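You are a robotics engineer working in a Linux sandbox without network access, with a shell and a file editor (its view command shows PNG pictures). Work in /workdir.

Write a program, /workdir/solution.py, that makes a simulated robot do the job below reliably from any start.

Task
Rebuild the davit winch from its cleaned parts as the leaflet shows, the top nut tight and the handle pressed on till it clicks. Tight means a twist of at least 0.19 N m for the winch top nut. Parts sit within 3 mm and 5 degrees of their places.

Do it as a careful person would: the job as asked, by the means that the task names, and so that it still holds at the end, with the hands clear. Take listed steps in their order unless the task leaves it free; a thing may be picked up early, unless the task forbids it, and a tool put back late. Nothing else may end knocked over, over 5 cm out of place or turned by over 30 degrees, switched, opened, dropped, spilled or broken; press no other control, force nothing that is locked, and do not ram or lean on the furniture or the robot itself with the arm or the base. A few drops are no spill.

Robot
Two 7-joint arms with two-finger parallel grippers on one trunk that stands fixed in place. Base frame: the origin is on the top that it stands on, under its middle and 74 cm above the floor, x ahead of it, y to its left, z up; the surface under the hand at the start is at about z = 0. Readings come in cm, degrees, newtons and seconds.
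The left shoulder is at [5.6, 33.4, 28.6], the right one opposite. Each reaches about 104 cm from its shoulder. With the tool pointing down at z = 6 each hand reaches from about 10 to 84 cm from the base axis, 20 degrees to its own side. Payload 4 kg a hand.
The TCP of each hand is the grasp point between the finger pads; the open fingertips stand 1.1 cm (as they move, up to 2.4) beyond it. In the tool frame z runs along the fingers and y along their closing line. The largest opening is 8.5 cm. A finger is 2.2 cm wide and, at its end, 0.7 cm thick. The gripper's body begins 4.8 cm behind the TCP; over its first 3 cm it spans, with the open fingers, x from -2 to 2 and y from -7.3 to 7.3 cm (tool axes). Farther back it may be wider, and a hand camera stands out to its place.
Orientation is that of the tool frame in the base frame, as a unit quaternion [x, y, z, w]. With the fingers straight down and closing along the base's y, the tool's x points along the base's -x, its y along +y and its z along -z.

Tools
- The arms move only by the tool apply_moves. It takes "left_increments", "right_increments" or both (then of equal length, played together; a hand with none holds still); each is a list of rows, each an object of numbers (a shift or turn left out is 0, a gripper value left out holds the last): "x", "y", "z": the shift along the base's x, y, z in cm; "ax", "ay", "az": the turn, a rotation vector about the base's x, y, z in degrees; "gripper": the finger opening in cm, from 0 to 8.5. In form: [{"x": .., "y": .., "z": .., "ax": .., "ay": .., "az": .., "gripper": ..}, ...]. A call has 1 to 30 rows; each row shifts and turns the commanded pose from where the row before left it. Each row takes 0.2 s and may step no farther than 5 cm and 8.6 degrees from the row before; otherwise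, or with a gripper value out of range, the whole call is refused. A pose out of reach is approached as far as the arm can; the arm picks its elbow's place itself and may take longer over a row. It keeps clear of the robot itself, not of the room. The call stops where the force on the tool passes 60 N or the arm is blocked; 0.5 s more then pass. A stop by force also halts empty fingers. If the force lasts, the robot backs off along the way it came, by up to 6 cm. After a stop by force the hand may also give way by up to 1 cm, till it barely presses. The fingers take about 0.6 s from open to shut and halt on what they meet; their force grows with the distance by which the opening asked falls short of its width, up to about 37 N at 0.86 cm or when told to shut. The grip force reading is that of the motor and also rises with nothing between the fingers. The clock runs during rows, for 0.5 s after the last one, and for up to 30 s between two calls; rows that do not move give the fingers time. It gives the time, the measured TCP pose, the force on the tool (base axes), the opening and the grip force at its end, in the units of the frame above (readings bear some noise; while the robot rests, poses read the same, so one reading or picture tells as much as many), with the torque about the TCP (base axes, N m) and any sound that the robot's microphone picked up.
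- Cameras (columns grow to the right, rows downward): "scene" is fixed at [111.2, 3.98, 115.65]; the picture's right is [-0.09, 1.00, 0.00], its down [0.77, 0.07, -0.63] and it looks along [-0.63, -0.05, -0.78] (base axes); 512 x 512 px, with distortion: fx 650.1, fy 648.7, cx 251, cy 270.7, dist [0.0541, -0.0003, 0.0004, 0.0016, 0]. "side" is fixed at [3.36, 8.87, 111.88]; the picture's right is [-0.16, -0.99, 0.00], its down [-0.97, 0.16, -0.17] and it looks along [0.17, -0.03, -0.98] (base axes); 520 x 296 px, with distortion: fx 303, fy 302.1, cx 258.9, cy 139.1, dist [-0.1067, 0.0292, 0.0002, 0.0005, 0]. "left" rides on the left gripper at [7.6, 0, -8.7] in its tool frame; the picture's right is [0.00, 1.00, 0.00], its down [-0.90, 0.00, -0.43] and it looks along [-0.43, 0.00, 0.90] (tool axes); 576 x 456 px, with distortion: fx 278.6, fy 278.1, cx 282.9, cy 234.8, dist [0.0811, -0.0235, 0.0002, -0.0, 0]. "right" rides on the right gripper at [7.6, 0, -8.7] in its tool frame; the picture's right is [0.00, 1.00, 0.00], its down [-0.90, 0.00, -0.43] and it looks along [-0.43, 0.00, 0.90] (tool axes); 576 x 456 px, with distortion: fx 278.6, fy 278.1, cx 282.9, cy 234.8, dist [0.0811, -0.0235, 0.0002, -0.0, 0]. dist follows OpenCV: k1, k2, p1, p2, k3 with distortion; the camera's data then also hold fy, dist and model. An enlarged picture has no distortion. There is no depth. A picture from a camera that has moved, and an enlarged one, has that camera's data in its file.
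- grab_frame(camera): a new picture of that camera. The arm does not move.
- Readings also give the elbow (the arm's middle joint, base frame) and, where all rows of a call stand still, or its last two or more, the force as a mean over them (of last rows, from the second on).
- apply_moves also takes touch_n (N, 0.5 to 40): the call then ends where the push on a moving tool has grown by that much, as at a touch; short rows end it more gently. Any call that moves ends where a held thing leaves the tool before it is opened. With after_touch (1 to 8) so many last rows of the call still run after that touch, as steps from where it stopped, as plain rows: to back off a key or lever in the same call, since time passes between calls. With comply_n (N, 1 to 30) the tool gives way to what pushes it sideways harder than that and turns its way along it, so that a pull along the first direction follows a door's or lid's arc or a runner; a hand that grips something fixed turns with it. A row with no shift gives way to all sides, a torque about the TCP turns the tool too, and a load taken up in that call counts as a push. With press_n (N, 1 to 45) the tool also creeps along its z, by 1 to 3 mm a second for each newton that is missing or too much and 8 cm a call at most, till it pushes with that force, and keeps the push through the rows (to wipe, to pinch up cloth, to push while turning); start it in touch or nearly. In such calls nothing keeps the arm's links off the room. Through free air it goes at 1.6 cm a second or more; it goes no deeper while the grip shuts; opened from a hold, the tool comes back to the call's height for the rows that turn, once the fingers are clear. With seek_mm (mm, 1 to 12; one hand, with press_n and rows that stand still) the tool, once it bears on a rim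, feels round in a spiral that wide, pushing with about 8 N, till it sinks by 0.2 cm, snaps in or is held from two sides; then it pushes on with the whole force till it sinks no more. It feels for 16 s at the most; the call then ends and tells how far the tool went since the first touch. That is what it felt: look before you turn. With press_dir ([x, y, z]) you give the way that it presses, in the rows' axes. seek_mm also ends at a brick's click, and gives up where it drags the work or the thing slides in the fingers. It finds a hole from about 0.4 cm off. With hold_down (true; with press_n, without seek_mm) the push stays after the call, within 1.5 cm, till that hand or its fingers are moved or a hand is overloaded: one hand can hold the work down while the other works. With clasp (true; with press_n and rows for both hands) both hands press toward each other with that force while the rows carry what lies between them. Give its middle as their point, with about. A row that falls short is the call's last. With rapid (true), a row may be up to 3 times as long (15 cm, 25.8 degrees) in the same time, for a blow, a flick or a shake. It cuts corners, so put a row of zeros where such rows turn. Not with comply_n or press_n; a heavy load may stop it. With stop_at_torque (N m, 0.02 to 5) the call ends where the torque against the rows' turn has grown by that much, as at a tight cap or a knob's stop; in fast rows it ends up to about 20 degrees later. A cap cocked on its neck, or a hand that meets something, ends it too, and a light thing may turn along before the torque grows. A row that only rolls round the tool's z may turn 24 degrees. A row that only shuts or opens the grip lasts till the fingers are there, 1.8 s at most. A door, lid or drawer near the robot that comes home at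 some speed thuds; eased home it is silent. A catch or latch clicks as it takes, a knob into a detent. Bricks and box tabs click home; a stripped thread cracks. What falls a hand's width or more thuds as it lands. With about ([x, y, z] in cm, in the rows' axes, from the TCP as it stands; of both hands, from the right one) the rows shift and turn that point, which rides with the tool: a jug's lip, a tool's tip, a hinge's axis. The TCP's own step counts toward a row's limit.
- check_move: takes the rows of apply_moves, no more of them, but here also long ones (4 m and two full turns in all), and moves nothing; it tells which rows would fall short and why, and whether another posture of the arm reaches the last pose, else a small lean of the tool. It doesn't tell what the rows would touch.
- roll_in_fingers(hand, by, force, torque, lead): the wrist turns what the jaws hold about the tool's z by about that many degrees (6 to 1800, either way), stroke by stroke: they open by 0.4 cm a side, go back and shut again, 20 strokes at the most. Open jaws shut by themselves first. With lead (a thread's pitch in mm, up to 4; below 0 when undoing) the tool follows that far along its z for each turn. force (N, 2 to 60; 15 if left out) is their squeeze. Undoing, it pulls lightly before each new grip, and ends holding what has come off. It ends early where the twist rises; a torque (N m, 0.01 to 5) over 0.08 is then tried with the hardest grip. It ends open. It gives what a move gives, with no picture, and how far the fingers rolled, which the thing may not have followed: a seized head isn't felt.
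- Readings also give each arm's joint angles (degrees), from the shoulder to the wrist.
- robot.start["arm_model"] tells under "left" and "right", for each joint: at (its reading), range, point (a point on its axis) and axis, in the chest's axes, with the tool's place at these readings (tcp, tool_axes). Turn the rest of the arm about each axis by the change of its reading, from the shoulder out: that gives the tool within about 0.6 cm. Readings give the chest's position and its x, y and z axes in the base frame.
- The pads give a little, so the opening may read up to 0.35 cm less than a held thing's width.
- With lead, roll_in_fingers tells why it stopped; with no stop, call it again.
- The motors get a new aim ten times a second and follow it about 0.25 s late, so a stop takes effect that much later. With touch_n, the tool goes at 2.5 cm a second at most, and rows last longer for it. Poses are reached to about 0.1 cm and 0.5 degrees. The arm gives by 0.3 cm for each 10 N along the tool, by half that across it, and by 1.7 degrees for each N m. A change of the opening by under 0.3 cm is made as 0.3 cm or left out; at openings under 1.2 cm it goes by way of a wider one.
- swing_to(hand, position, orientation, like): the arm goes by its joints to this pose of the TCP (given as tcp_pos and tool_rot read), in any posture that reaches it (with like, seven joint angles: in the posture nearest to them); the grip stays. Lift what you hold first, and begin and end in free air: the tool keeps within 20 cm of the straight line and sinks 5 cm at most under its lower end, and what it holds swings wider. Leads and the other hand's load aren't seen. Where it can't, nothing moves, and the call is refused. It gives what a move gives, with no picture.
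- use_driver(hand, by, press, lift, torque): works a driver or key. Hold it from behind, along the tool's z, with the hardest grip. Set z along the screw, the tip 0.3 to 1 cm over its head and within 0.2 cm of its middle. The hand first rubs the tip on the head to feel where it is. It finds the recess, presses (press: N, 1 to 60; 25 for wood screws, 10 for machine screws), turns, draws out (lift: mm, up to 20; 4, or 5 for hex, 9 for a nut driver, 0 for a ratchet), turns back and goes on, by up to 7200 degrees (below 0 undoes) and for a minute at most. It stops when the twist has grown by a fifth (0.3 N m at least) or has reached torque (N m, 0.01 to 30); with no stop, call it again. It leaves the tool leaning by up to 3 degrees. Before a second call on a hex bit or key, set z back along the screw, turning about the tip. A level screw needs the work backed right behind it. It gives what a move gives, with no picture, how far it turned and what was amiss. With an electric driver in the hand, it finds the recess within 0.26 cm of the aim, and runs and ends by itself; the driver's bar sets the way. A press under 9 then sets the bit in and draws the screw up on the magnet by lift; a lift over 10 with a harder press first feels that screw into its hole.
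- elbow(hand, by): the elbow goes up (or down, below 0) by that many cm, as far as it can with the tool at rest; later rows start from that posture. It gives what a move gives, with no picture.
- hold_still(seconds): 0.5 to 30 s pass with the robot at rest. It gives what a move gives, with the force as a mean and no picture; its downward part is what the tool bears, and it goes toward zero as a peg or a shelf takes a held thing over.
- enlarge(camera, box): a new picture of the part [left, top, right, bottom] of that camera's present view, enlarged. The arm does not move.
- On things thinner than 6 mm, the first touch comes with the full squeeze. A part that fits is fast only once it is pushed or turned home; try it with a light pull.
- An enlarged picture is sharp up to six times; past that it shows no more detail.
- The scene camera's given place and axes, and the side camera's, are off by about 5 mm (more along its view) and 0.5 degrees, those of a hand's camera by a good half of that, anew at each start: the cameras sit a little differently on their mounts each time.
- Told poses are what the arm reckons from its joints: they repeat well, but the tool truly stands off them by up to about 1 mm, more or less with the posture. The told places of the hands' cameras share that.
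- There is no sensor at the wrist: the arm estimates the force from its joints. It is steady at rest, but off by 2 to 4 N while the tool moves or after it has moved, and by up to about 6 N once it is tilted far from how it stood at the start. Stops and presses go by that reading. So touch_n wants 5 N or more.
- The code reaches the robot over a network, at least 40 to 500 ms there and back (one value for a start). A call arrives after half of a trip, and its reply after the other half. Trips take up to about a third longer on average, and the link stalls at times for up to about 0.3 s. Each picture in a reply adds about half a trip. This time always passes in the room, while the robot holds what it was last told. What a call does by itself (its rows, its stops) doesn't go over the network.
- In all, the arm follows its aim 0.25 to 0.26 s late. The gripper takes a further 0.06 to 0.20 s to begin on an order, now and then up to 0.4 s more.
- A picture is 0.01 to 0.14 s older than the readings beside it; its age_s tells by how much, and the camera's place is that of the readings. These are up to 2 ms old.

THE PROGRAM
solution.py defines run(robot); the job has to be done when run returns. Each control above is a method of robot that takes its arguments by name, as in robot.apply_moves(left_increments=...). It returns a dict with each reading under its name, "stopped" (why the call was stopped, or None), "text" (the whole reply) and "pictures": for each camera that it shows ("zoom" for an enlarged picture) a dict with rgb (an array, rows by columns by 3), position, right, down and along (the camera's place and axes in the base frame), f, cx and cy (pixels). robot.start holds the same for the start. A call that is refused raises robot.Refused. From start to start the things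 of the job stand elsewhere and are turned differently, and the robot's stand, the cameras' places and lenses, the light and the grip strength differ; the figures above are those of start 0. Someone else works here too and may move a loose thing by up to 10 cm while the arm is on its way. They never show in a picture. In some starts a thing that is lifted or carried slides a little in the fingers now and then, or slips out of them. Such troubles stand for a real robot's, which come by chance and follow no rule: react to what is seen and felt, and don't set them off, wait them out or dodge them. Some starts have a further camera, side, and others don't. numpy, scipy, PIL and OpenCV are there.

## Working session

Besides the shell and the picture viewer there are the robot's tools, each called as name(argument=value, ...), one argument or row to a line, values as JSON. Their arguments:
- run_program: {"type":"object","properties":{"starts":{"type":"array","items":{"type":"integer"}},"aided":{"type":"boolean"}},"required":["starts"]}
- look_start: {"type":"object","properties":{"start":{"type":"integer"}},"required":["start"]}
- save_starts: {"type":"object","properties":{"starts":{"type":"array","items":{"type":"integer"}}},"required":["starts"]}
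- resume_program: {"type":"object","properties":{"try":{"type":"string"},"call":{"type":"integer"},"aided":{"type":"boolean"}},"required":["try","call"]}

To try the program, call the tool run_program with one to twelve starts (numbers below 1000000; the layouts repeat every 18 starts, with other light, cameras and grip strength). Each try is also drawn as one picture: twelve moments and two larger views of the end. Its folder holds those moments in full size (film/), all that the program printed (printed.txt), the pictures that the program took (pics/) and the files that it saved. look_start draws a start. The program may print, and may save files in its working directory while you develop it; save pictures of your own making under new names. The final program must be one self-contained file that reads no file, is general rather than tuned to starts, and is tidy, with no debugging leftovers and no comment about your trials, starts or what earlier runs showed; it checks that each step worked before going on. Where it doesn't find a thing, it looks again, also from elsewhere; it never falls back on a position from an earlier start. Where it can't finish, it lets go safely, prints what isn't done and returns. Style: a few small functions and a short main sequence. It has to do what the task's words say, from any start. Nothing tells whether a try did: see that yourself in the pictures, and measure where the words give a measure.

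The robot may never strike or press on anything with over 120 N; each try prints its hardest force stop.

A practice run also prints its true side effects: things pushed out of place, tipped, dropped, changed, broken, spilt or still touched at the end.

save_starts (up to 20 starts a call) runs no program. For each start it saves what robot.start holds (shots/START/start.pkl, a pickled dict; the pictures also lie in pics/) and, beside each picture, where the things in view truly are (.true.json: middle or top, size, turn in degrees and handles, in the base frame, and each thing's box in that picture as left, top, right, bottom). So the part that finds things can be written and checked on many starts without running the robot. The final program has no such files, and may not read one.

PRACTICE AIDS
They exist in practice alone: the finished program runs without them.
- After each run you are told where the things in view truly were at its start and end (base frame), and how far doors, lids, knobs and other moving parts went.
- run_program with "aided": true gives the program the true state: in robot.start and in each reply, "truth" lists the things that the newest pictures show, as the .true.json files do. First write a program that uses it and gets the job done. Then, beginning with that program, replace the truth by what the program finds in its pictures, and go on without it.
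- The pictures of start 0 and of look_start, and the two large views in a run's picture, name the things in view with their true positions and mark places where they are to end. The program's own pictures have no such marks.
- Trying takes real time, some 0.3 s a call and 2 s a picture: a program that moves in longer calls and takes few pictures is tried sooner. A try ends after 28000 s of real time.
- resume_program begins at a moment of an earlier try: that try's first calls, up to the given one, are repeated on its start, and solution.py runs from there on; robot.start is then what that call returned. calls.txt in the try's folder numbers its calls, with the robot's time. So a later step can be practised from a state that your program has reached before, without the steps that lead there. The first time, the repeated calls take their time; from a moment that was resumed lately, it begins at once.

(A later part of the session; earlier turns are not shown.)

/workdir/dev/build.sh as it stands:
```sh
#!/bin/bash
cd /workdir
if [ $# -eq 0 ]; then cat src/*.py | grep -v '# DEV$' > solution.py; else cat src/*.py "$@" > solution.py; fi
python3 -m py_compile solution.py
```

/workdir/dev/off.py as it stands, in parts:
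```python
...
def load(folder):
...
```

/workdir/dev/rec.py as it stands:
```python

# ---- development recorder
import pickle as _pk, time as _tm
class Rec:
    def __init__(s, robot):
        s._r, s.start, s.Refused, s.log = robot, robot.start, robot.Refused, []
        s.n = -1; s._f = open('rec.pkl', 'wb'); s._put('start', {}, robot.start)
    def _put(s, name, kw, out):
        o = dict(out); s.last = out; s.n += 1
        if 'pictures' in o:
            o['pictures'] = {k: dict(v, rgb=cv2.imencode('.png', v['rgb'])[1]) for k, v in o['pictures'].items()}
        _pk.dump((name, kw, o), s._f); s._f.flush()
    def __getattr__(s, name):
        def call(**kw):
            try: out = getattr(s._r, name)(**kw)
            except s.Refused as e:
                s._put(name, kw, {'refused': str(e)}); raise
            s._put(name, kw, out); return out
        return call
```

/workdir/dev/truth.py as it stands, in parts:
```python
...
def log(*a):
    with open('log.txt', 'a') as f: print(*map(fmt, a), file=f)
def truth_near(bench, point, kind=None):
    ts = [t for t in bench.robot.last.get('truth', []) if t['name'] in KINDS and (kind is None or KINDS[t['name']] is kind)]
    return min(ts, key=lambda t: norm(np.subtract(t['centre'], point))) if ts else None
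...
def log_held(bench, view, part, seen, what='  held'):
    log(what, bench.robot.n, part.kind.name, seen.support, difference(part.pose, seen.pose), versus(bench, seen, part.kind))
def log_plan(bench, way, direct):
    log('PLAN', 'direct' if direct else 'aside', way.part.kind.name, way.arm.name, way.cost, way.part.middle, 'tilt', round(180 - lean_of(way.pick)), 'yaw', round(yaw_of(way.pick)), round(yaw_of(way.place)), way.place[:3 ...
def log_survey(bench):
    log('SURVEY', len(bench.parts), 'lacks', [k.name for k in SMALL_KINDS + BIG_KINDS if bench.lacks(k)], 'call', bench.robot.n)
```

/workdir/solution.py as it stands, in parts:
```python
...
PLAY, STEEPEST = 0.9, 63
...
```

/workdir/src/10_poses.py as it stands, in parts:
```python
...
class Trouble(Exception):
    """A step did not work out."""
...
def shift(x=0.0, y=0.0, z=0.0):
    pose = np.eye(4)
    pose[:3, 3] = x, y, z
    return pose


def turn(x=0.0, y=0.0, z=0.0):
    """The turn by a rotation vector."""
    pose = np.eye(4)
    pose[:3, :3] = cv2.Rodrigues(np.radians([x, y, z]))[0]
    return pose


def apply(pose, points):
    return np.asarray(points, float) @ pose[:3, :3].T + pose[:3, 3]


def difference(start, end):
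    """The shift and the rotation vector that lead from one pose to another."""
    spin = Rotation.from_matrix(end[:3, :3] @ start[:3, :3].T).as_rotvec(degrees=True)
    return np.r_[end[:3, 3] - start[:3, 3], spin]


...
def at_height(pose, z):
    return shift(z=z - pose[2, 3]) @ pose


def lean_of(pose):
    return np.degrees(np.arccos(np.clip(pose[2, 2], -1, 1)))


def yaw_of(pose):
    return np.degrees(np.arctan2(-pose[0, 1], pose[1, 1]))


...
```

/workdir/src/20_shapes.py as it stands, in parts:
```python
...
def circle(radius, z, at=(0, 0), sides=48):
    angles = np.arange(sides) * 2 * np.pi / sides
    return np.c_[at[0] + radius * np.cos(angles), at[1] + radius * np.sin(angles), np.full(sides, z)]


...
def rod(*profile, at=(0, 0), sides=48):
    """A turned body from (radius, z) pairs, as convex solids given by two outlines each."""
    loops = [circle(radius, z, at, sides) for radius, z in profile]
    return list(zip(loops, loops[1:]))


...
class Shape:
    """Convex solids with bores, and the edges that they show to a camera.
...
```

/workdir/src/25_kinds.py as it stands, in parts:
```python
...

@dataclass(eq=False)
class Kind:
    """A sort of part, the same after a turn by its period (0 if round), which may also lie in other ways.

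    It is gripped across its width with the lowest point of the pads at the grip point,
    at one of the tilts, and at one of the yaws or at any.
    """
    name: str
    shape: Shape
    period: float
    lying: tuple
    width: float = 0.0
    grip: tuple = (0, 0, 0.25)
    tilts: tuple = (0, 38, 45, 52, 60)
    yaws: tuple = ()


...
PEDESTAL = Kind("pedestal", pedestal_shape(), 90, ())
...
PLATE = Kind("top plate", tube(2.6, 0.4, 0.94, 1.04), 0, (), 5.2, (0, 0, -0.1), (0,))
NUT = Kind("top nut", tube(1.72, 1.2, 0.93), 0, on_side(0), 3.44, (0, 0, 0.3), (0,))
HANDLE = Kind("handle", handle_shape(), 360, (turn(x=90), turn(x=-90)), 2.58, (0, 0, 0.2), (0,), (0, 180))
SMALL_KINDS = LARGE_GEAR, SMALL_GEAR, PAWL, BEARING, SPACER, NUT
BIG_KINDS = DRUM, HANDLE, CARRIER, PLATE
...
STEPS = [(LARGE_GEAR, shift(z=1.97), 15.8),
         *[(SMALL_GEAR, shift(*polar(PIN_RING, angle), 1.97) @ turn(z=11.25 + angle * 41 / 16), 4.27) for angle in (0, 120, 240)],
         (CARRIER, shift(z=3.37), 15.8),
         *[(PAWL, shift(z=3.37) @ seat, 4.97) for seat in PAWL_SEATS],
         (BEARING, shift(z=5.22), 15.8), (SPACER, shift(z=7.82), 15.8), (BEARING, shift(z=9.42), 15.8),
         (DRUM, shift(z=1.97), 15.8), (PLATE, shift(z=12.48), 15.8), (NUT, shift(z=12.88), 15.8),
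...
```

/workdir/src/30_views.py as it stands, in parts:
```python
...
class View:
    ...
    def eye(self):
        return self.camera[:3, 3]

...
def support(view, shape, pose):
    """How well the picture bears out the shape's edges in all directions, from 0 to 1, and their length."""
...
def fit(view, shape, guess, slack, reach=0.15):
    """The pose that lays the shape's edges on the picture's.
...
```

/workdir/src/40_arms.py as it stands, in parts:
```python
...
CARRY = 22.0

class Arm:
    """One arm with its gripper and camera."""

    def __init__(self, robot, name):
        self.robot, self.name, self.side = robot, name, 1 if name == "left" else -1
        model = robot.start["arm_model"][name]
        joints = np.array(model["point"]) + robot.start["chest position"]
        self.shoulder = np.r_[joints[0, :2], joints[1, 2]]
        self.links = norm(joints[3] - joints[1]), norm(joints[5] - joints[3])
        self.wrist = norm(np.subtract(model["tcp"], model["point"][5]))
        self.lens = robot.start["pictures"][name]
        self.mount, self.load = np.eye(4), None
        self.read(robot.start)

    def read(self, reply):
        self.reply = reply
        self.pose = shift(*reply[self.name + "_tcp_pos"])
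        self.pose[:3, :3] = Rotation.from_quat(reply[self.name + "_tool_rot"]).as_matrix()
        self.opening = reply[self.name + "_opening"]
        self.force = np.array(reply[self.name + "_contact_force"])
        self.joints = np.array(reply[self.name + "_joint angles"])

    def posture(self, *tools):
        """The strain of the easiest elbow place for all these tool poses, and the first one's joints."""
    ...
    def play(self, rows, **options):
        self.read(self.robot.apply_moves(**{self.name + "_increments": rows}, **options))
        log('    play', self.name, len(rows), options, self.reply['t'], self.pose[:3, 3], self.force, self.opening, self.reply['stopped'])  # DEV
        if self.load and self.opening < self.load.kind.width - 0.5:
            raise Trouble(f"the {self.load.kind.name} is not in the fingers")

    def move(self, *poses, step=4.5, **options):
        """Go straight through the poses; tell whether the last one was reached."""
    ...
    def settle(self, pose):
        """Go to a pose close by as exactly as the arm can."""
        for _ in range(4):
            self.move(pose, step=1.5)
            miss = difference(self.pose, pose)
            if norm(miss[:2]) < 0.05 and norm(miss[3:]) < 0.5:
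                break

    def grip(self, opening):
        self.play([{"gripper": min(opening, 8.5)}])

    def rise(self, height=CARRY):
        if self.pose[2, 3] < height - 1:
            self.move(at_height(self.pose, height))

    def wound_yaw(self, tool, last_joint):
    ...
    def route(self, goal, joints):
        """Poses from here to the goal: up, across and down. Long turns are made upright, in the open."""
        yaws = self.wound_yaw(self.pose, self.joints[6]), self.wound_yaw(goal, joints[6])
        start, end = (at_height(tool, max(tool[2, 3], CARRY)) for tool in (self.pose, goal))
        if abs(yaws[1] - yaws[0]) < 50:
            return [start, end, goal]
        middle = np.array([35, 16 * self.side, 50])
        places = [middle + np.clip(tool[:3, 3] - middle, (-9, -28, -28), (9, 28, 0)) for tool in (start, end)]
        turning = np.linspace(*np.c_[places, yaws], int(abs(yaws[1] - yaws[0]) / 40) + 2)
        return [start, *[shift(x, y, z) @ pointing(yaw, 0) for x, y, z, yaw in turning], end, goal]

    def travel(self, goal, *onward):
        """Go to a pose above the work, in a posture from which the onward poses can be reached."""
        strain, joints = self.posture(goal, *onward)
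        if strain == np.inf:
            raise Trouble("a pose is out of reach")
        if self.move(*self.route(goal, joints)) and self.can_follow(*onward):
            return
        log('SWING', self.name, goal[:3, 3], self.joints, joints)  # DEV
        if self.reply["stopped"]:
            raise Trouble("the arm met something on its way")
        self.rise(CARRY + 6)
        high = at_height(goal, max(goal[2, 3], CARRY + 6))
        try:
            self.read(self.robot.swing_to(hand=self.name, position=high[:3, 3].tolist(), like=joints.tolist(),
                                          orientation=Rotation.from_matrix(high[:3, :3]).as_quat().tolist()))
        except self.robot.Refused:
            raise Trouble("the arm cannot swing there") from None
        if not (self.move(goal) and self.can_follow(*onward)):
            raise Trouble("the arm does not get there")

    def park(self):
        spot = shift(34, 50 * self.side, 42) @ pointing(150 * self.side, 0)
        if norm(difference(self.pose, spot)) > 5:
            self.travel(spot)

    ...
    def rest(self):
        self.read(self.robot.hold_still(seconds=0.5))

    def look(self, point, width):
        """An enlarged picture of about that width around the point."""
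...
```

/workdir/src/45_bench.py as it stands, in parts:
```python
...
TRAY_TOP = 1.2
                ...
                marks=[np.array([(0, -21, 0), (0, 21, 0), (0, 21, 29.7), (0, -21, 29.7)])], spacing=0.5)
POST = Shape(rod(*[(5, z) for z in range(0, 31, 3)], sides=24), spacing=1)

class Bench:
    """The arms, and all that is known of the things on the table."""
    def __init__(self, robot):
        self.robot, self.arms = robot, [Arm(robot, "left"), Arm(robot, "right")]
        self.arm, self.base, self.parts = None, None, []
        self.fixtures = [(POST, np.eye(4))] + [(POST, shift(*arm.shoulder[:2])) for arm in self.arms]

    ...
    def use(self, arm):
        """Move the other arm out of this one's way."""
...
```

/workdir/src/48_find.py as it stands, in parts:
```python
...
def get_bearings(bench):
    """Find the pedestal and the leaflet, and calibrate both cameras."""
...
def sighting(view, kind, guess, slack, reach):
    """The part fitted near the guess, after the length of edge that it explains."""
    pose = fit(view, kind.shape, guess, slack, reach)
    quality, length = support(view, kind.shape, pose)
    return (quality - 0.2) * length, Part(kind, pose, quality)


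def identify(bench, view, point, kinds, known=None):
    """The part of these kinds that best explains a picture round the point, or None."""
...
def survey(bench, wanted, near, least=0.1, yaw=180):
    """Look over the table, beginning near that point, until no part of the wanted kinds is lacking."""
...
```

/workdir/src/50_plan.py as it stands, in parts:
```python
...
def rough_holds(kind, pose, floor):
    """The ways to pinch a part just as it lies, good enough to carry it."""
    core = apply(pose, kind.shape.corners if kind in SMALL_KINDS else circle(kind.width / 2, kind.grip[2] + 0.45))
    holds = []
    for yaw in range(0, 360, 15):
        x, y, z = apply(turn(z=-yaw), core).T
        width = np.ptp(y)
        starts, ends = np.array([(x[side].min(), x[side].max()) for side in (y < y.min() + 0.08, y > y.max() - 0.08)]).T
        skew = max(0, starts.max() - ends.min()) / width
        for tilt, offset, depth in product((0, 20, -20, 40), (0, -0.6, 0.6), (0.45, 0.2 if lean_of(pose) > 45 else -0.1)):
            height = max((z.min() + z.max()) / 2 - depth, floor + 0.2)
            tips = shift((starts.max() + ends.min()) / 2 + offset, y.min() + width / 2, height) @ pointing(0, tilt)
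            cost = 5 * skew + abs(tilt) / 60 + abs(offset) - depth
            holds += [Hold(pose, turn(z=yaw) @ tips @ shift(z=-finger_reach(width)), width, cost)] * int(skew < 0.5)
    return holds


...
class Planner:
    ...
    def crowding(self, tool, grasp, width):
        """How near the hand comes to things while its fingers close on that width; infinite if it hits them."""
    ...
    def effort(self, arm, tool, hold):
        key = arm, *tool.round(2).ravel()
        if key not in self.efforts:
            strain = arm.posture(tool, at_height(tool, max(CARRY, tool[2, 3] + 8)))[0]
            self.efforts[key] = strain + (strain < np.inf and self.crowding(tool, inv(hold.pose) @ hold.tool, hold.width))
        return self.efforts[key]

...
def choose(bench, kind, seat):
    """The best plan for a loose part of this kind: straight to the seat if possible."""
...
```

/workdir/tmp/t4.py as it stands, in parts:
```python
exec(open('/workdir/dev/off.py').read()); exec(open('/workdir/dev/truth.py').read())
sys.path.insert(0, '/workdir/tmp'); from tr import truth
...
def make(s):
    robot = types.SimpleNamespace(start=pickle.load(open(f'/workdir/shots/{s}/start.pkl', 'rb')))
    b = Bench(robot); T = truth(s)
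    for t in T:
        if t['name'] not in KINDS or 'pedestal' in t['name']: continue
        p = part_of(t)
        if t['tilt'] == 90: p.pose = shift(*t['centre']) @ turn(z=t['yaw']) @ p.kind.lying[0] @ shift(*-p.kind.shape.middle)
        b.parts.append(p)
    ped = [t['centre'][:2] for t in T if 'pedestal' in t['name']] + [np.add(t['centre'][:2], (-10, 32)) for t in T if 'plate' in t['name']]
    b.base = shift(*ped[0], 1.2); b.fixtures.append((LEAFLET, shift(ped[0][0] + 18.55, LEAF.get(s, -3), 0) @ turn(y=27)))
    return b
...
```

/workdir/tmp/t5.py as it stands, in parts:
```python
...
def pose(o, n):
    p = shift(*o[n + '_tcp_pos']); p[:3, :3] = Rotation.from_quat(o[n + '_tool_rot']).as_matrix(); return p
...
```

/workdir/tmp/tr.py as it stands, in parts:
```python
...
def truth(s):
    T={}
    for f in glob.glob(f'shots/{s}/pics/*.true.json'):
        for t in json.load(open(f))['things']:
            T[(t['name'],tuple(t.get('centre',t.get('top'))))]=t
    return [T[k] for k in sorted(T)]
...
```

```bash
cd /workdir && cat > tmp/t12.py <<'EOF'
import pickle, numpy as np, cv2
ims = []
for s in (0, 8, 13, 5):
    st = pickle.load(open(f'/workdir/shots/{s}/start.pkl', 'rb')); p = st['pictures']['scene']
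    R = np.array([p['right'], p['down'], p['along']]); K = np.array([[p['f'], 0, p['cx']], [0, p.get('fy', p['f']), p['cy']], [0, 0, 1]])
    def pr(P): return cv2.projectPoints((np.array(P, float) - p['position']) @ R.T, np.zeros(3), np.zeros(3), K, np.array(p['dist']))[0][:, 0]
    k = 3; im = cv2.resize(p['rgb'], None, fx=k, fy=k, interpolation=cv2.INTER_CUBIC)
    a = np.linspace(0, 6.28, 24)
    for cy, r, zs in ((0, 5, (0, 10, 20, 30, 40)), (33.4, 4.7, (0, 10, 20)), (-33.4, 4.7, (0, 10, 20))):
        for z in zs:
            for u, v in pr(np.c_[r * np.cos(a) + (5.6 if cy else 0), cy + r * np.sin(a), 0 * a + z]): cv2.circle(im, (int(u * k + 1), int(v * k + 1)), 1, (255, 0, 0), -1)
    u, v = pr([(0, 0, 15)])[0] * k
    im = cv2.copyMakeBorder(im, 400, 400, 700, 700, cv2.BORDER_CONSTANT)
    ims.append(im[int(v) + 150:int(v) + 640, int(u) + 450:int(u) + 1350]); print(s, list(st['pictures']))
cv2.imwrite('/workdir/tmp/a.png', np.vstack([np.hstack(ims[:2]), np.hstack(ims[2:])])[..., ::-1])
EOF
python3 tmp/t12.py
```

```text
0 ['scene', 'right', 'left', 'side']
8 ['scene', 'right', 'left', 'side']
13 ['scene', 'right', 'left', 'side']
5 ['scene', 'right', 'left', 'side']
```

View /workdir/tmp/a.png

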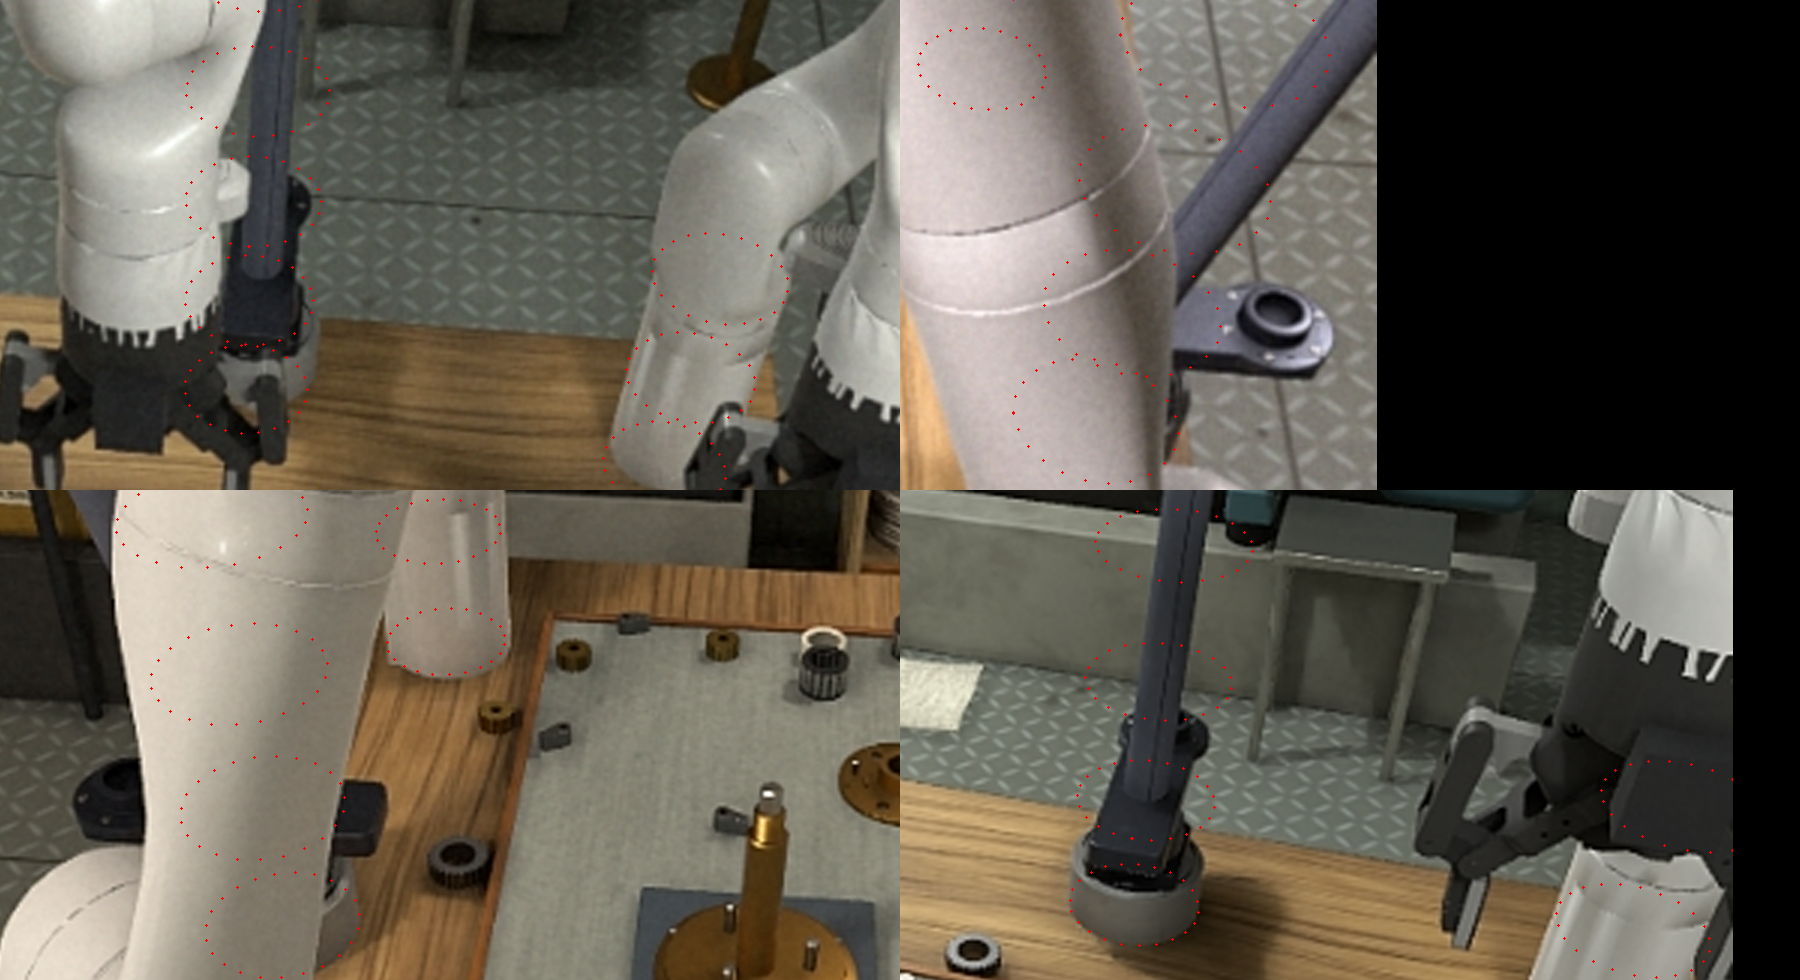

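```bash
cd /workdir && python3 - <<'EOF'
import re
p='src/50_plan.py'; s=open(p).read()
s=s.replace("product((0, 20, -20, 40), (0, -0.6, 0.6), (0.45,","product((0, 10, -10, 20, -20, 35), (0, -0.5, 0.5, -0.85, 0.85), (0.45,")
s=s.replace("cost = 5 * skew + abs(tilt) / 60 + abs(offset) - depth","cost = 5 * skew + abs(tilt) / 60 + 2 * offset ** 2 - depth")
s=s.replace("""            self.efforts[key] = strain + (strain < np.inf and self.crowding(tool, inv(hold.pose) @ hold.tool, hold.width))
""","""            strain += sum(2 for other, failed in self.bench.failures if other is arm and norm(difference(tool, failed)) < 8)
            self.efforts[key] = strain + (strain < np.inf and self.crowding(tool, inv(hold.pose) @ hold.tool, hold.width))
""")
open(p,'w').write(s)
p='src/25_kinds.py'; s=open(p).read()
s=s.replace("tilts: tuple = (0, 38, 45, 52, 60)","tilts: tuple = (0, 26, 38, 45, 52, 60)")
open(p,'w').write(s)
p='src/45_bench.py'; s=open(p).read()
s=s.replace("POST = Shape(rod(*[(5, z) for z in range(0, 31, 3)], sides=24), spacing=1)","POST = Shape(rod(*[(4.8, z) for z in range(0, 34, 3)], sides=24), spacing=1)")
s=s.replace("self.arm, self.base, self.parts = None, None, []","self.arm, self.base, self.parts, self.failures = None, None, [], []")
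open(p,'w').write(s)
EOF
sed -i 's/LEAF.get(s, -3)/LEAF.get(s, ped[0][1] * 0.5)/' tmp/t4.py
export OMP_NUM_THREADS=1 OPENBLAS_NUM_THREADS=1
(timeout 550 python3 tmp/t4.py 1 4 0 2 5 > tmp/o1.txt 2>&1 &  timeout 550 python3 tmp/t4.py 10 13 12 15 8 > tmp/o2.txt 2>&1; wait); cat tmp/o1.txt tmp/o2.txt
```

```text
1 21 large g  r t60 w4.1 c6.8/0.8 2s|small g  r t60 w2.6 c7.7/0.8 1s|pawl ASIDE r t10 w2.2 c4.6/2.0 4s|pawl ASIDE l t35 w1.1 c5.2/0.7 2s
4 30 small g ASIDE r t10 w2.7 c2.6/0.8 4s|pawl ASIDE r t20 w2.4 c2.7/0.9 8s|pawl NONE@16,38
0 35 small g  l t45 w2.6 c5.9/0.4 1s|pawl ASIDE l t0 w1.1 c1.6/0.6 12s|pawl ASIDE r t0 w2.5 c6.1/1.9 6s|pawl ASIDE r t10 w2.5 c3.7/0.0 1s
2 38 large g  r t60 w4.1 c6.6/0.8 2s|small g ASIDE r t10 w2.7 c1.5/0.3 6s|pawl ASIDE l t0 w1.1 c1.1/0.1 11s|pawl ASIDE r t0 w1.1 c2.9/0.6 4s|pawl ASIDE r t10 w2.5 c4.3/0.0 1s
5 24 large g  l t52 w4.1 c6.7/0.7 2s|small g ASIDE r t20 w2.7 c2.4/0.4 5s|pawl  r t26 w2.5 c6.8/0.5 0s|pawl ASIDE r t10 w2.4 c1.3/0.3 4s
10 27 small g NONE@16,40|pawl ASIDE l t20 w1.1 c2.3/0.4 5s|pawl  l t45 w2.5 c7.2/0.4 0s|pawl ASIDE r t10 w2.4 c2.4/0.9 3s
13 19 large g  r t60 w4.1 c9.3/0.8 2s|pawl ASIDE r t0 w1.1 c1.8/0.1 5s
12 31 large g ASIDE r t0 w4.1 c1.7/0.1 7s|pawl ASIDE l t0 w2.6 c4.8/3.0 10s|pawl ASIDE r t10 w2.5 c4.5/0.0 1s
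15 25 small g ASIDE r t0 w2.7 c1.5/0.1 5s|pawl ASIDE r t20 w1.1 c2.2/0.4 4s|pawl ASIDE r t10 w2.4 c2.3/0.3 2s|pawl  l t26 w2.5 c7.5/0.5 0s
8 17 pawl ASIDE r t20 w1.1 c2.7/0.4 2s
```

```bash
cd /workdir && cat > src/60_handling.py <<'EOF'
# ---------------------------------------------------------------- handling

def approach(bench, kind, seat):
    """Go above a part and look at it again, until the plan for it holds."""
    plan = choose(bench, kind, seat)
    for _ in range(5):
        log_plan(bench, plan)  # DEV
        arm, part, tool = bench.use(plan.arm), plan.part, plan.hold.tool
        arm.travel(HOVER @ tool, tool)
        arm.grip(plan.hold.width + PLAY)
        seen = identify(bench, arm.look(part.middle, max(part.kind.shape.size) + 6), part.middle, [part.kind], part)
        if not seen:
            bench.parts.remove(part)
            raise Trouble(f"the {part.kind.name} is not where it was")
        part.pose = seen.pose
        plan = choose(bench, kind, seat)
        change = difference(tool, plan.hold.tool)
        if plan.arm is arm and plan.part is part and norm(change[:3]) < 1.2 and norm(change[3:]) < 20:
            return plan
    raise Trouble(f"no steady way to the {kind.name} was found")


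def pick_up(plan):
    """Take the part from just below the hand and lift it."""
    arm, hold, name = plan.arm, plan.hold, plan.part.kind.name
    above = shift(*2.2 * (hold.pose[:3, 2] if lean_of(hold.pose) < 45 else np.array([0, 0, 1]))) @ hold.tool
    if abs(arm.opening - hold.width - PLAY) > 0.3:
        arm.grip(hold.width + PLAY)
    arm.settle(above)
    arm.move(hold.tool, step=0.6, touch_n=9)
    if norm(difference(arm.pose, hold.tool)[:3]) > 0.3:
        raise Trouble(f"the fingers met something at the {name}")
    arm.load = Load(plan.part, inv(arm.pose) @ hold.pose, hold.width, arm.pose)
    arm.grip(0)
    log('  gripped', arm.opening, hold.width)  # DEV
    if arm.opening > hold.width + 0.2:
        raise Trouble(f"the {name} sits askew in the fingers")
    arm.move(above, step=1)
    arm.rise()


def let_go(arm):
    """Open the fingers a little and lift them off the part."""
    load, arm.load = arm.load, None
    load.part.pose = arm.pose @ load.pose
    arm.grip(load.width + PLAY)
    arm.move(shift(z=2.5) @ arm.pose, step=1)


def set_down(arm, tool):
    """Set the held part down with the tool in that pose."""
    part = arm.load.part
    arm.travel(shift(z=3) @ tool, tool)
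    arm.move(shift(z=-0.2) @ tool, step=0.5, touch_n=7)
    let_go(arm)
    if lean_of(part.pose) < 45:
        part.pose = shift(*part.pose[:2, 3], apply(part.pose, part.kind.shape.corners)[:, 2].min()) @ turn(z=yaw_of(part.pose))


def measure_held(bench, arm):
    """Measure how the part sits in the hand. Returns how far the pedestal seems shifted from here."""
    load, part = arm.load, arm.load.part
    shape = part.kind.shape
    arm.rest()
    part.pose = arm.pose @ load.pose
    view = arm.look(apply(part.pose, (0, 0, shape.size[2] * 0.8)), 2 * shape.size[1] + 7)
    _, seen = sighting(view, part.kind, part.pose, (0.3, 0.3, 3, 5), 0.2)
    log_held(bench, view, part, seen)  # DEV
    if seen.support < 0.3:
        raise Trouble(f"the {part.kind.name} is not seen in the fingers")
    part.pose, load.pose = seen.pose, inv(arm.pose) @ seen.pose
    view.screens += [(other.kind.shape, other.pose) for other in bench.parts if other.seated or other is part]
    base = fit(view, PEDESTAL.shape, bench.base, (0.1, 0.02, 0.02, 0.3))
    log('  base', difference(bench.base, base), support(view, PEDESTAL.shape, base))  # DEV
    return base @ inv(bench.base)


def line_up(bench, arm, goal, top):
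    """Bring the held part just over the pin or shaft whose top is given. Returns the tool's pose for the goal."""
    arm.travel(at_height(goal, top + 1.2) @ inv(arm.load.pose), goal @ inv(arm.load.pose))
    tool = measure_held(bench, arm) @ goal @ inv(arm.load.pose)
    arm.settle(shift(z=top + 0.5 - goal[2, 3]) @ tool)
    return tool


def lower(bench, arm, goal, top, sink=0.2):
    """Lower the held part over the pin or shaft, until it rests at the goal."""
    for _ in range(4):
        tool = line_up(bench, arm, goal, top)
        arm.move(shift(z=-sink) @ tool, step=0.5, touch_n=14)
        log('  lowered', difference(tool, arm.pose), arm.force)  # DEV
        if arm.pose[2, 3] - tool[2, 3] < 0.25:
            return
    raise Trouble(f"the {arm.load.part.kind.name} does not go on")


def mount(bench, arm, goal, top):
    part = arm.load.part
    if part.kind in (NUT, HANDLE):  # DEV
        return experiment(bench, arm, goal, top)  # DEV
    lower(bench, arm, goal, top, 0 if part.kind is PLATE else 0.2)
    let_go(arm)
    part.pose, part.seated = shift(z=-FALL.get(part.kind, 0)) @ goal, True
    arm.move(shift(z=4) @ arm.pose)
    arm.rest()
    view = arm.look(part.middle, max(part.kind.shape.size) + 6)
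    view.screens.append((PEDESTAL.shape, bench.base))
    _, seen = sighting(view, part.kind, part.pose, (0.2, 0.3, 2, 5), 0.15)
    log_held(bench, view, part, seen, 'RESULT')  # DEV


FALL = {PLATE: 0.4}


def recover(bench):
    """Free the working hand after a mishap: what it still holds goes back to where it was taken."""
    arm = bench.arm
    bench.failures.append((arm, arm.aim))
    try:
        if arm.load and norm(difference(arm.pose, arm.load.origin)[:3]) > 0.5 and arm.opening > 0.5:
            set_down(arm, arm.load.origin)
    except Trouble:
        pass
    if arm.load:
        bench.parts.remove(arm.load.part)
        let_go(arm)
    arm.rise()


def do_step(bench, kind, seat, top):
    """Bring a part of this kind to its seat, by way of a free place if need be."""
    for attempt in range(10):
        try:
            survey(bench, [kind], bench.arm.pose[:3, 3])
            plan = approach(bench, kind, bench.base @ shift(z=FALL.get(kind, 0)) @ seat)
            pick_up(plan)
            if plan.direct:
                return mount(bench, plan.arm, plan.goal, TRAY_TOP + top)
            set_down(plan.arm, plan.goal @ plan.grasp)
        except Trouble as trouble:
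            log('TROUBLE', trouble, 'call', bench.robot.n)  # DEV
            recover(bench)
    raise Trouble(f"the {kind.name} could not be fitted")


def run(robot):
    robot = Rec(robot)  # DEV
    bench, done = Bench(robot), 0
    try:
        get_bearings(bench)
        survey(bench, SMALL_KINDS + BIG_KINDS, apply(bench.base, (0, 40, 0)))
        log_survey(bench)  # DEV
        for step in STEPS:
            do_step(bench, *step)
            done += 1
    except Trouble as trouble:
        print(f"Stopped: {trouble}. Not fitted: {', '.join(step[0].name for step in STEPS[done:])}.")
    for arm in bench.arms:
        arm.park()
EOF
python3 - <<'EOF'
p='src/40_arms.py'; s=open(p).read()
s=s.replace('''class Arm:
    """One arm''','''@dataclass
class Load:
    """A part in the hand: its pose there, its width between the pads, and the tool's pose when it was taken."""
    part: Part
    pose: np.ndarray
    width: float
    origin: np.ndarray


class Arm:
    """One arm''')
s=s.replace("""        self.mount, self.load = np.eye(4), None
""","""        self.mount, self.aim, self.load = np.eye(4), np.eye(4), None
""")
s=s.replace("""        if self.load and self.opening < self.load.kind.width - 0.5:
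            raise Trouble(f"the {self.load.kind.name} is not in the fingers")
""","""        if self.load and self.opening < 0.5:
            raise Trouble(f"the {self.load.part.kind.name} is not in the fingers")
""")
s=s.replace("""    def rise(self, height=CARRY):
        if self.pose[2, 3] < height - 1:
            self.move(at_height(self.pose, height))
""","""    def raised(self, tool, more=0):
        \"\"\"The pose lifted until the hand and its load clear all that stands on the tray.\"\"\"
        hanging = self.load.pose[2, 3] if self.load else 0
        return at_height(tool, max(tool[2, 3], CARRY + more + max(0, hanging - 3)))

    def rise(self, more=0):
        if self.raised(self.pose, more)[2, 3] > self.pose[2, 3] + 1:
            self.move(self.raised(self.pose, more))
""")
s=s.replace("start, end = (at_height(tool, max(tool[2, 3], CARRY)) for tool in (self.pose, goal))","start, end = self.raised(self.pose), self.raised(goal)")
s=s.replace("""        if abs(yaws[1] - yaws[0]) < 50:
""","""        if norm(difference(self.pose, goal)[[0, 1, 3, 4, 5]] * (10, 10, 1, 1, 1)) < 25:
            return [at_height(self.pose, max(self.pose[2, 3], goal[2, 3])), goal]
        if abs(yaws[1] - yaws[0]) < 50:
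""")
s=s.replace("""        strain, joints = self.posture(goal, *onward)
        if strain""","""        self.aim = (goal, *onward)[-1]
        strain, joints = self.posture(goal, *onward)
        if strain""")
s=s.replace("""        self.rise(CARRY + 6)
        high = at_height(goal, max(goal[2, 3], CARRY + 6))
""","""        self.rise(6)
        high = self.raised(goal, 6)
""")
s=s.replace("""        self.play([{"gripper": min(opening, 8.5)}])""","""        self.play([{"gripper": min(float(opening), 8.5)}])""")
open(p,'w').write(s)
p='dev/truth.py'; s=open(p).read()
a=s.index('def log_plan'); b=s.index('def log_survey')
s=s[:a]+"""def log_plan(bench, way):
    place = way.goal @ way.grasp
    log('PLAN', 'direct' if way.direct else 'aside', way.part.kind.name, way.arm.name, way.cost, way.part.middle, 'tilt', round(180 - lean_of(way.hold.tool)), 'w', way.hold.width, 'yaw', round(yaw_of(way.hold.tool)), round(yaw_of(place)), place[:3, 3], 'call', bench.robot.n, 't', way.arm.reply['t'])
"""+s[b:]
open(p,'w').write(s)
EOF
cat > dev/t_exp.py <<'EOF'
def experiment(bench, arm, goal, top):
    part = arm.load.part; robot = bench.robot
    tool = line_up(bench, arm, goal, top)
    log('EXP before touch', robot.n)
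    arm.move(shift(z=-0.2) @ tool, step=0.3, touch_n=8)
    log('EXP touch', robot.n, difference(tool, arm.pose), arm.reply['text'])
    if part.kind is NUT:
        for k in range(3):
            arm.read(robot.roll_in_fingers(hand=arm.name, by=1440, lead=1.75, torque=0.25))
            log('EXP roll', robot.n, difference(tool, arm.pose), arm.reply['text'])
            arm.look(goal[:3, 3], 8); log(truth_near(bench, goal[:3, 3], NUT))
    else:
        arm.move(shift(z=-1.5) @ tool, step=0.3, touch_n=40)
        log('EXP press', robot.n, difference(tool, arm.pose), arm.reply['text'])
    let_go(arm); part.pose, part.seated = goal, True
    arm.move(shift(z=4) @ arm.pose); arm.look(goal[:3, 3], 12); log(truth_near(bench, goal[:3, 3], part.kind))
EOF
dev/build.sh dev/rec.py dev/truth.py dev/t_exp.py
```

```text
(no output)
```

run_program(
  starts=[3,9,17],
  aided=true,
)

```text
start 3: the program ran to its end; ended at 1829 s after 730 calls; force stops 0; side effects: none; picture: runs/011_start3/film.png
truly, at the start (base frame, cm): large winch gear middle [25.6, 15.4, 1.9], turned -90.0 degrees; small winch gear middle [21.1, 26.9, 1.9], turned -164.0 degrees; small winch gear middle [30.9, 38.2, 1.9], turned -150.0 degrees; small winch gear middle [20.9, 36.2, 1.9], turned 44.0 degrees; gear carrier middle [44.1, 17.9, 2.2], turned -78.0 degrees; winch pawl middle [47.5, 4.8, 1.9], turned 15.0 degrees; winch pawl middle [17.0, 21.4, 0.7], turned -118.0 degrees; winch pawl middle [30.6, 34.6, 1.9], turned -7.0 degrees; roller bearing middle [42.1, 31.4, 2.5], turned 16.0 degrees; bearing spacer middle [48.8, 37.7, 2.0], turned 168.0 degrees; roller bearing middle [42.8, 38.1, 2.5], turned -67.0 degrees; winch drum middle [43.1, -17.6, 6.4], turned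 -90.0 degrees; winch top plate middle [45.6, -30.6, 2.3], turned -90.0 degrees; winch top nut middle [37.1, -30.6, 1.8], turned -90.0 degrees; winch handle middle [25.6, -21.1, 4.9], turned -90.0 degrees; winch pedestal middle [35.6, 1.4, 9.1], turned -90.0 degrees
truly, at the end (base frame, cm): large winch gear middle [35.6, 1.4, 3.9], turned -149.0 degrees; small winch gear middle [38.8, 1.4, 3.9], turned -153.0 degrees; small winch gear middle [34.0, 4.2, 3.9], turned 63.0 degrees; small winch gear middle [34.0, -1.4, 3.9], turned -57.0 degrees; gear carrier middle [35.6, 1.5, 5.6], turned -90.0 degrees; winch pawl middle [32.3, 1.6, 5.8], turned -89.0 degrees; winch pawl middle [37.2, -1.4, 5.8], turned 29.0 degrees; winch pawl middle [37.3, 4.2, 5.8], turned 151.0 degrees; roller bearing middle [35.6, 1.4, 7.8], turned 15.0 degrees; bearing spacer middle [35.6, 1.4, 9.9], turned -176.0 degrees; roller bearing middle [35.6, 1.5, 12.0], turned -52.0 degrees; winch drum middle [35.6, 1.5, 8.4], turned -93.0 degrees; winch top plate middle [35.6, 1.4, 13.9], turned -90.0 degrees; winch top nut middle [35.6, 1.4, 14.7], turned -137.0 degrees; winch handle middle [25.0, -5.1, 3.1], turned -76.0 degrees
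truly, parts that move: watermaker pressure knob turns from 0 (shut) to 180 (open) degrees: 0 at the start, 0 to 0 on the way, 0 at the end
Stopped: the handle could not be fitted. Not fitted: handle.

start 9: the program ran to its end; ended at 705 s after 360 calls; force stops 0; side effects: none; picture: runs/011_start9/film.png
truly, at the start (base frame, cm): large winch gear middle [15.9, 18.7, 0.7], turned -124.0 degrees; small winch gear middle [25.3, 39.4, 1.9], turned 89.0 degrees; small winch gear middle [16.3, 31.8, 0.7], turned -92.0 degrees; small winch gear middle [29.9, 36.8, 1.9], turned -166.0 degrees; gear carrier middle [44.1, 22.9, 2.2], turned -78.0 degrees; winch pawl middle [33.7, 21.2, 1.9], turned -20.0 degrees; winch pawl middle [24.1, 43.7, 1.9], turned -36.0 degrees; winch pawl middle [17.0, 25.1, 0.7], turned 69.0 degrees; roller bearing middle [45.6, 33.4, 2.5], turned -90.0 degrees; bearing spacer middle [35.1, 43.0, 2.0], turned 14.0 degrees; roller bearing middle [47.6, 43.8, 2.5], turned 57.0 degrees; winch drum middle [43.1, -12.6, 6.4], turned -90.0 degrees; winch top plate middle [45.6, -25.6, 2.3], turned -90.0 degrees; winch top nut middle [37.6, -25.6, 1.8], turned 159.0 degrees; winch handle middle [25.6, -16.1, 4.9], turned -90.0 degrees; winch pedestal middle [35.6, 6.4, 9.1], turned -90.0 degrees
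truly, at the end (base frame, cm): large winch gear middle [35.6, 6.4, 3.9], turned 168.0 degrees; small winch gear middle [38.9, 6.4, 3.9], turned 116.0 degrees; small winch gear middle [34.0, 3.6, 3.9], turned 145.0 degrees; small winch gear middle [34.0, 9.2, 3.9], turned 108.0 degrees; gear carrier middle [35.6, 6.4, 5.6], turned -90.0 degrees; winch pawl middle [37.3, 9.2, 5.8], turned 150.0 degrees; winch pawl middle [32.3, 6.5, 5.8], turned -90.0 degrees; winch pawl middle [17.0, 25.1, 0.7], turned 69.0 degrees; roller bearing middle [45.6, 33.4, 2.5], turned -90.0 degrees; bearing spacer middle [35.1, 43.0, 2.0], turned 14.0 degrees; roller bearing middle [47.6, 43.8, 2.5], turned 57.0 degrees; winch drum middle [43.1, -12.6, 6.4], turned -90.0 degrees; winch top plate middle [45.6, -25.6, 2.3], turned -90.0 degrees; winch top nut middle [37.6, -25.6, 1.8], turned 159.0 degrees; winch handle middle [25.6, -16.1, 4.9], turned -90.0 degrees
Stopped: the pawl could not be fitted. Not fitted: pawl, bearing, spacer, bearing, drum, top plate, top nut, handle.

start 17: the program ran to its end; ended at 1651 s after 688 calls; force stops 0; side effects: none; picture: runs/011_start17/film.png
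truly, at the start (base frame, cm): large winch gear middle [25.6, 15.4, 1.9], turned -90.0 degrees; small winch gear middle [20.9, 35.3, 1.9], turned -168.0 degrees; small winch gear middle [32.2, 38.9, 1.9], turned 90.0 degrees; small winch gear middle [16.2, 7.2, 0.7], turned 146.0 degrees; gear carrier middle [44.1, 17.9, 2.2], turned -78.0 degrees; winch pawl middle [49.2, 3.6, 1.9], turned 33.0 degrees; winch pawl middle [29.6, 29.2, 1.9], turned 178.0 degrees; winch pawl middle [22.0, 31.3, 1.9], turned -85.0 degrees; roller bearing middle [47.7, 28.8, 2.5], turned 178.0 degrees; bearing spacer middle [37.5, 35.3, 2.0], turned -91.0 degrees; roller bearing middle [55.4, 38.3, 1.3], turned -156.0 degrees; winch drum middle [43.1, -17.6, 6.4], turned -90.0 degrees; winch top plate middle [45.6, -30.6, 2.3], turned -90.0 degrees; winch top nut middle [37.1, -25.0, 1.8], turned -29.0 degrees; winch handle middle [25.6, -21.1, 4.9], turned -90.0 degrees; winch leaflet middle [63.6, -6.7, 13.3], turned -89.0 degrees
truly, at the end (base frame, cm): large winch gear middle [35.6, 1.4, 3.9], turned -148.0 degrees; small winch gear middle [34.0, -1.4, 3.9], turned 101.0 degrees; small winch gear middle [38.9, 1.4, 3.9], turned 139.0 degrees; small winch gear middle [34.0, 4.3, 3.9], turned 129.0 degrees; gear carrier middle [35.5, 1.4, 5.6], turned -90.0 degrees; winch pawl middle [32.3, 1.5, 5.8], turned -90.0 degrees; winch pawl middle [37.3, 4.2, 5.8], turned 151.0 degrees; winch pawl middle [37.1, -1.5, 5.8], turned 31.0 degrees; roller bearing middle [35.6, 1.4, 7.8], turned -167.0 degrees; bearing spacer middle [35.6, 1.4, 9.9], turned -76.0 degrees; roller bearing middle [35.6, 1.4, 12.0], turned -156.0 degrees; winch drum middle [35.6, 1.5, 8.4], turned -90.0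 degrees; winch top plate middle [35.6, 1.4, 13.9], turned -90.0 degrees; winch top nut middle [35.6, 1.4, 14.7], turned -82.0 degrees; winch handle middle [32.8, -19.1, 4.9], turned -149.0 degrees; watermaker pressure knob middle [59.8, -71.0, 39.0], turned to 0.0 degrees (shut 0.0, open 180.0)
truly, parts that move: watermaker pressure knob turns from 0 (shut) to 180 (open) degrees: 0 at the start, 0 to 0 on the way, 0 at the end
Stopped: the handle could not be fitted. Not fitted: handle.
```

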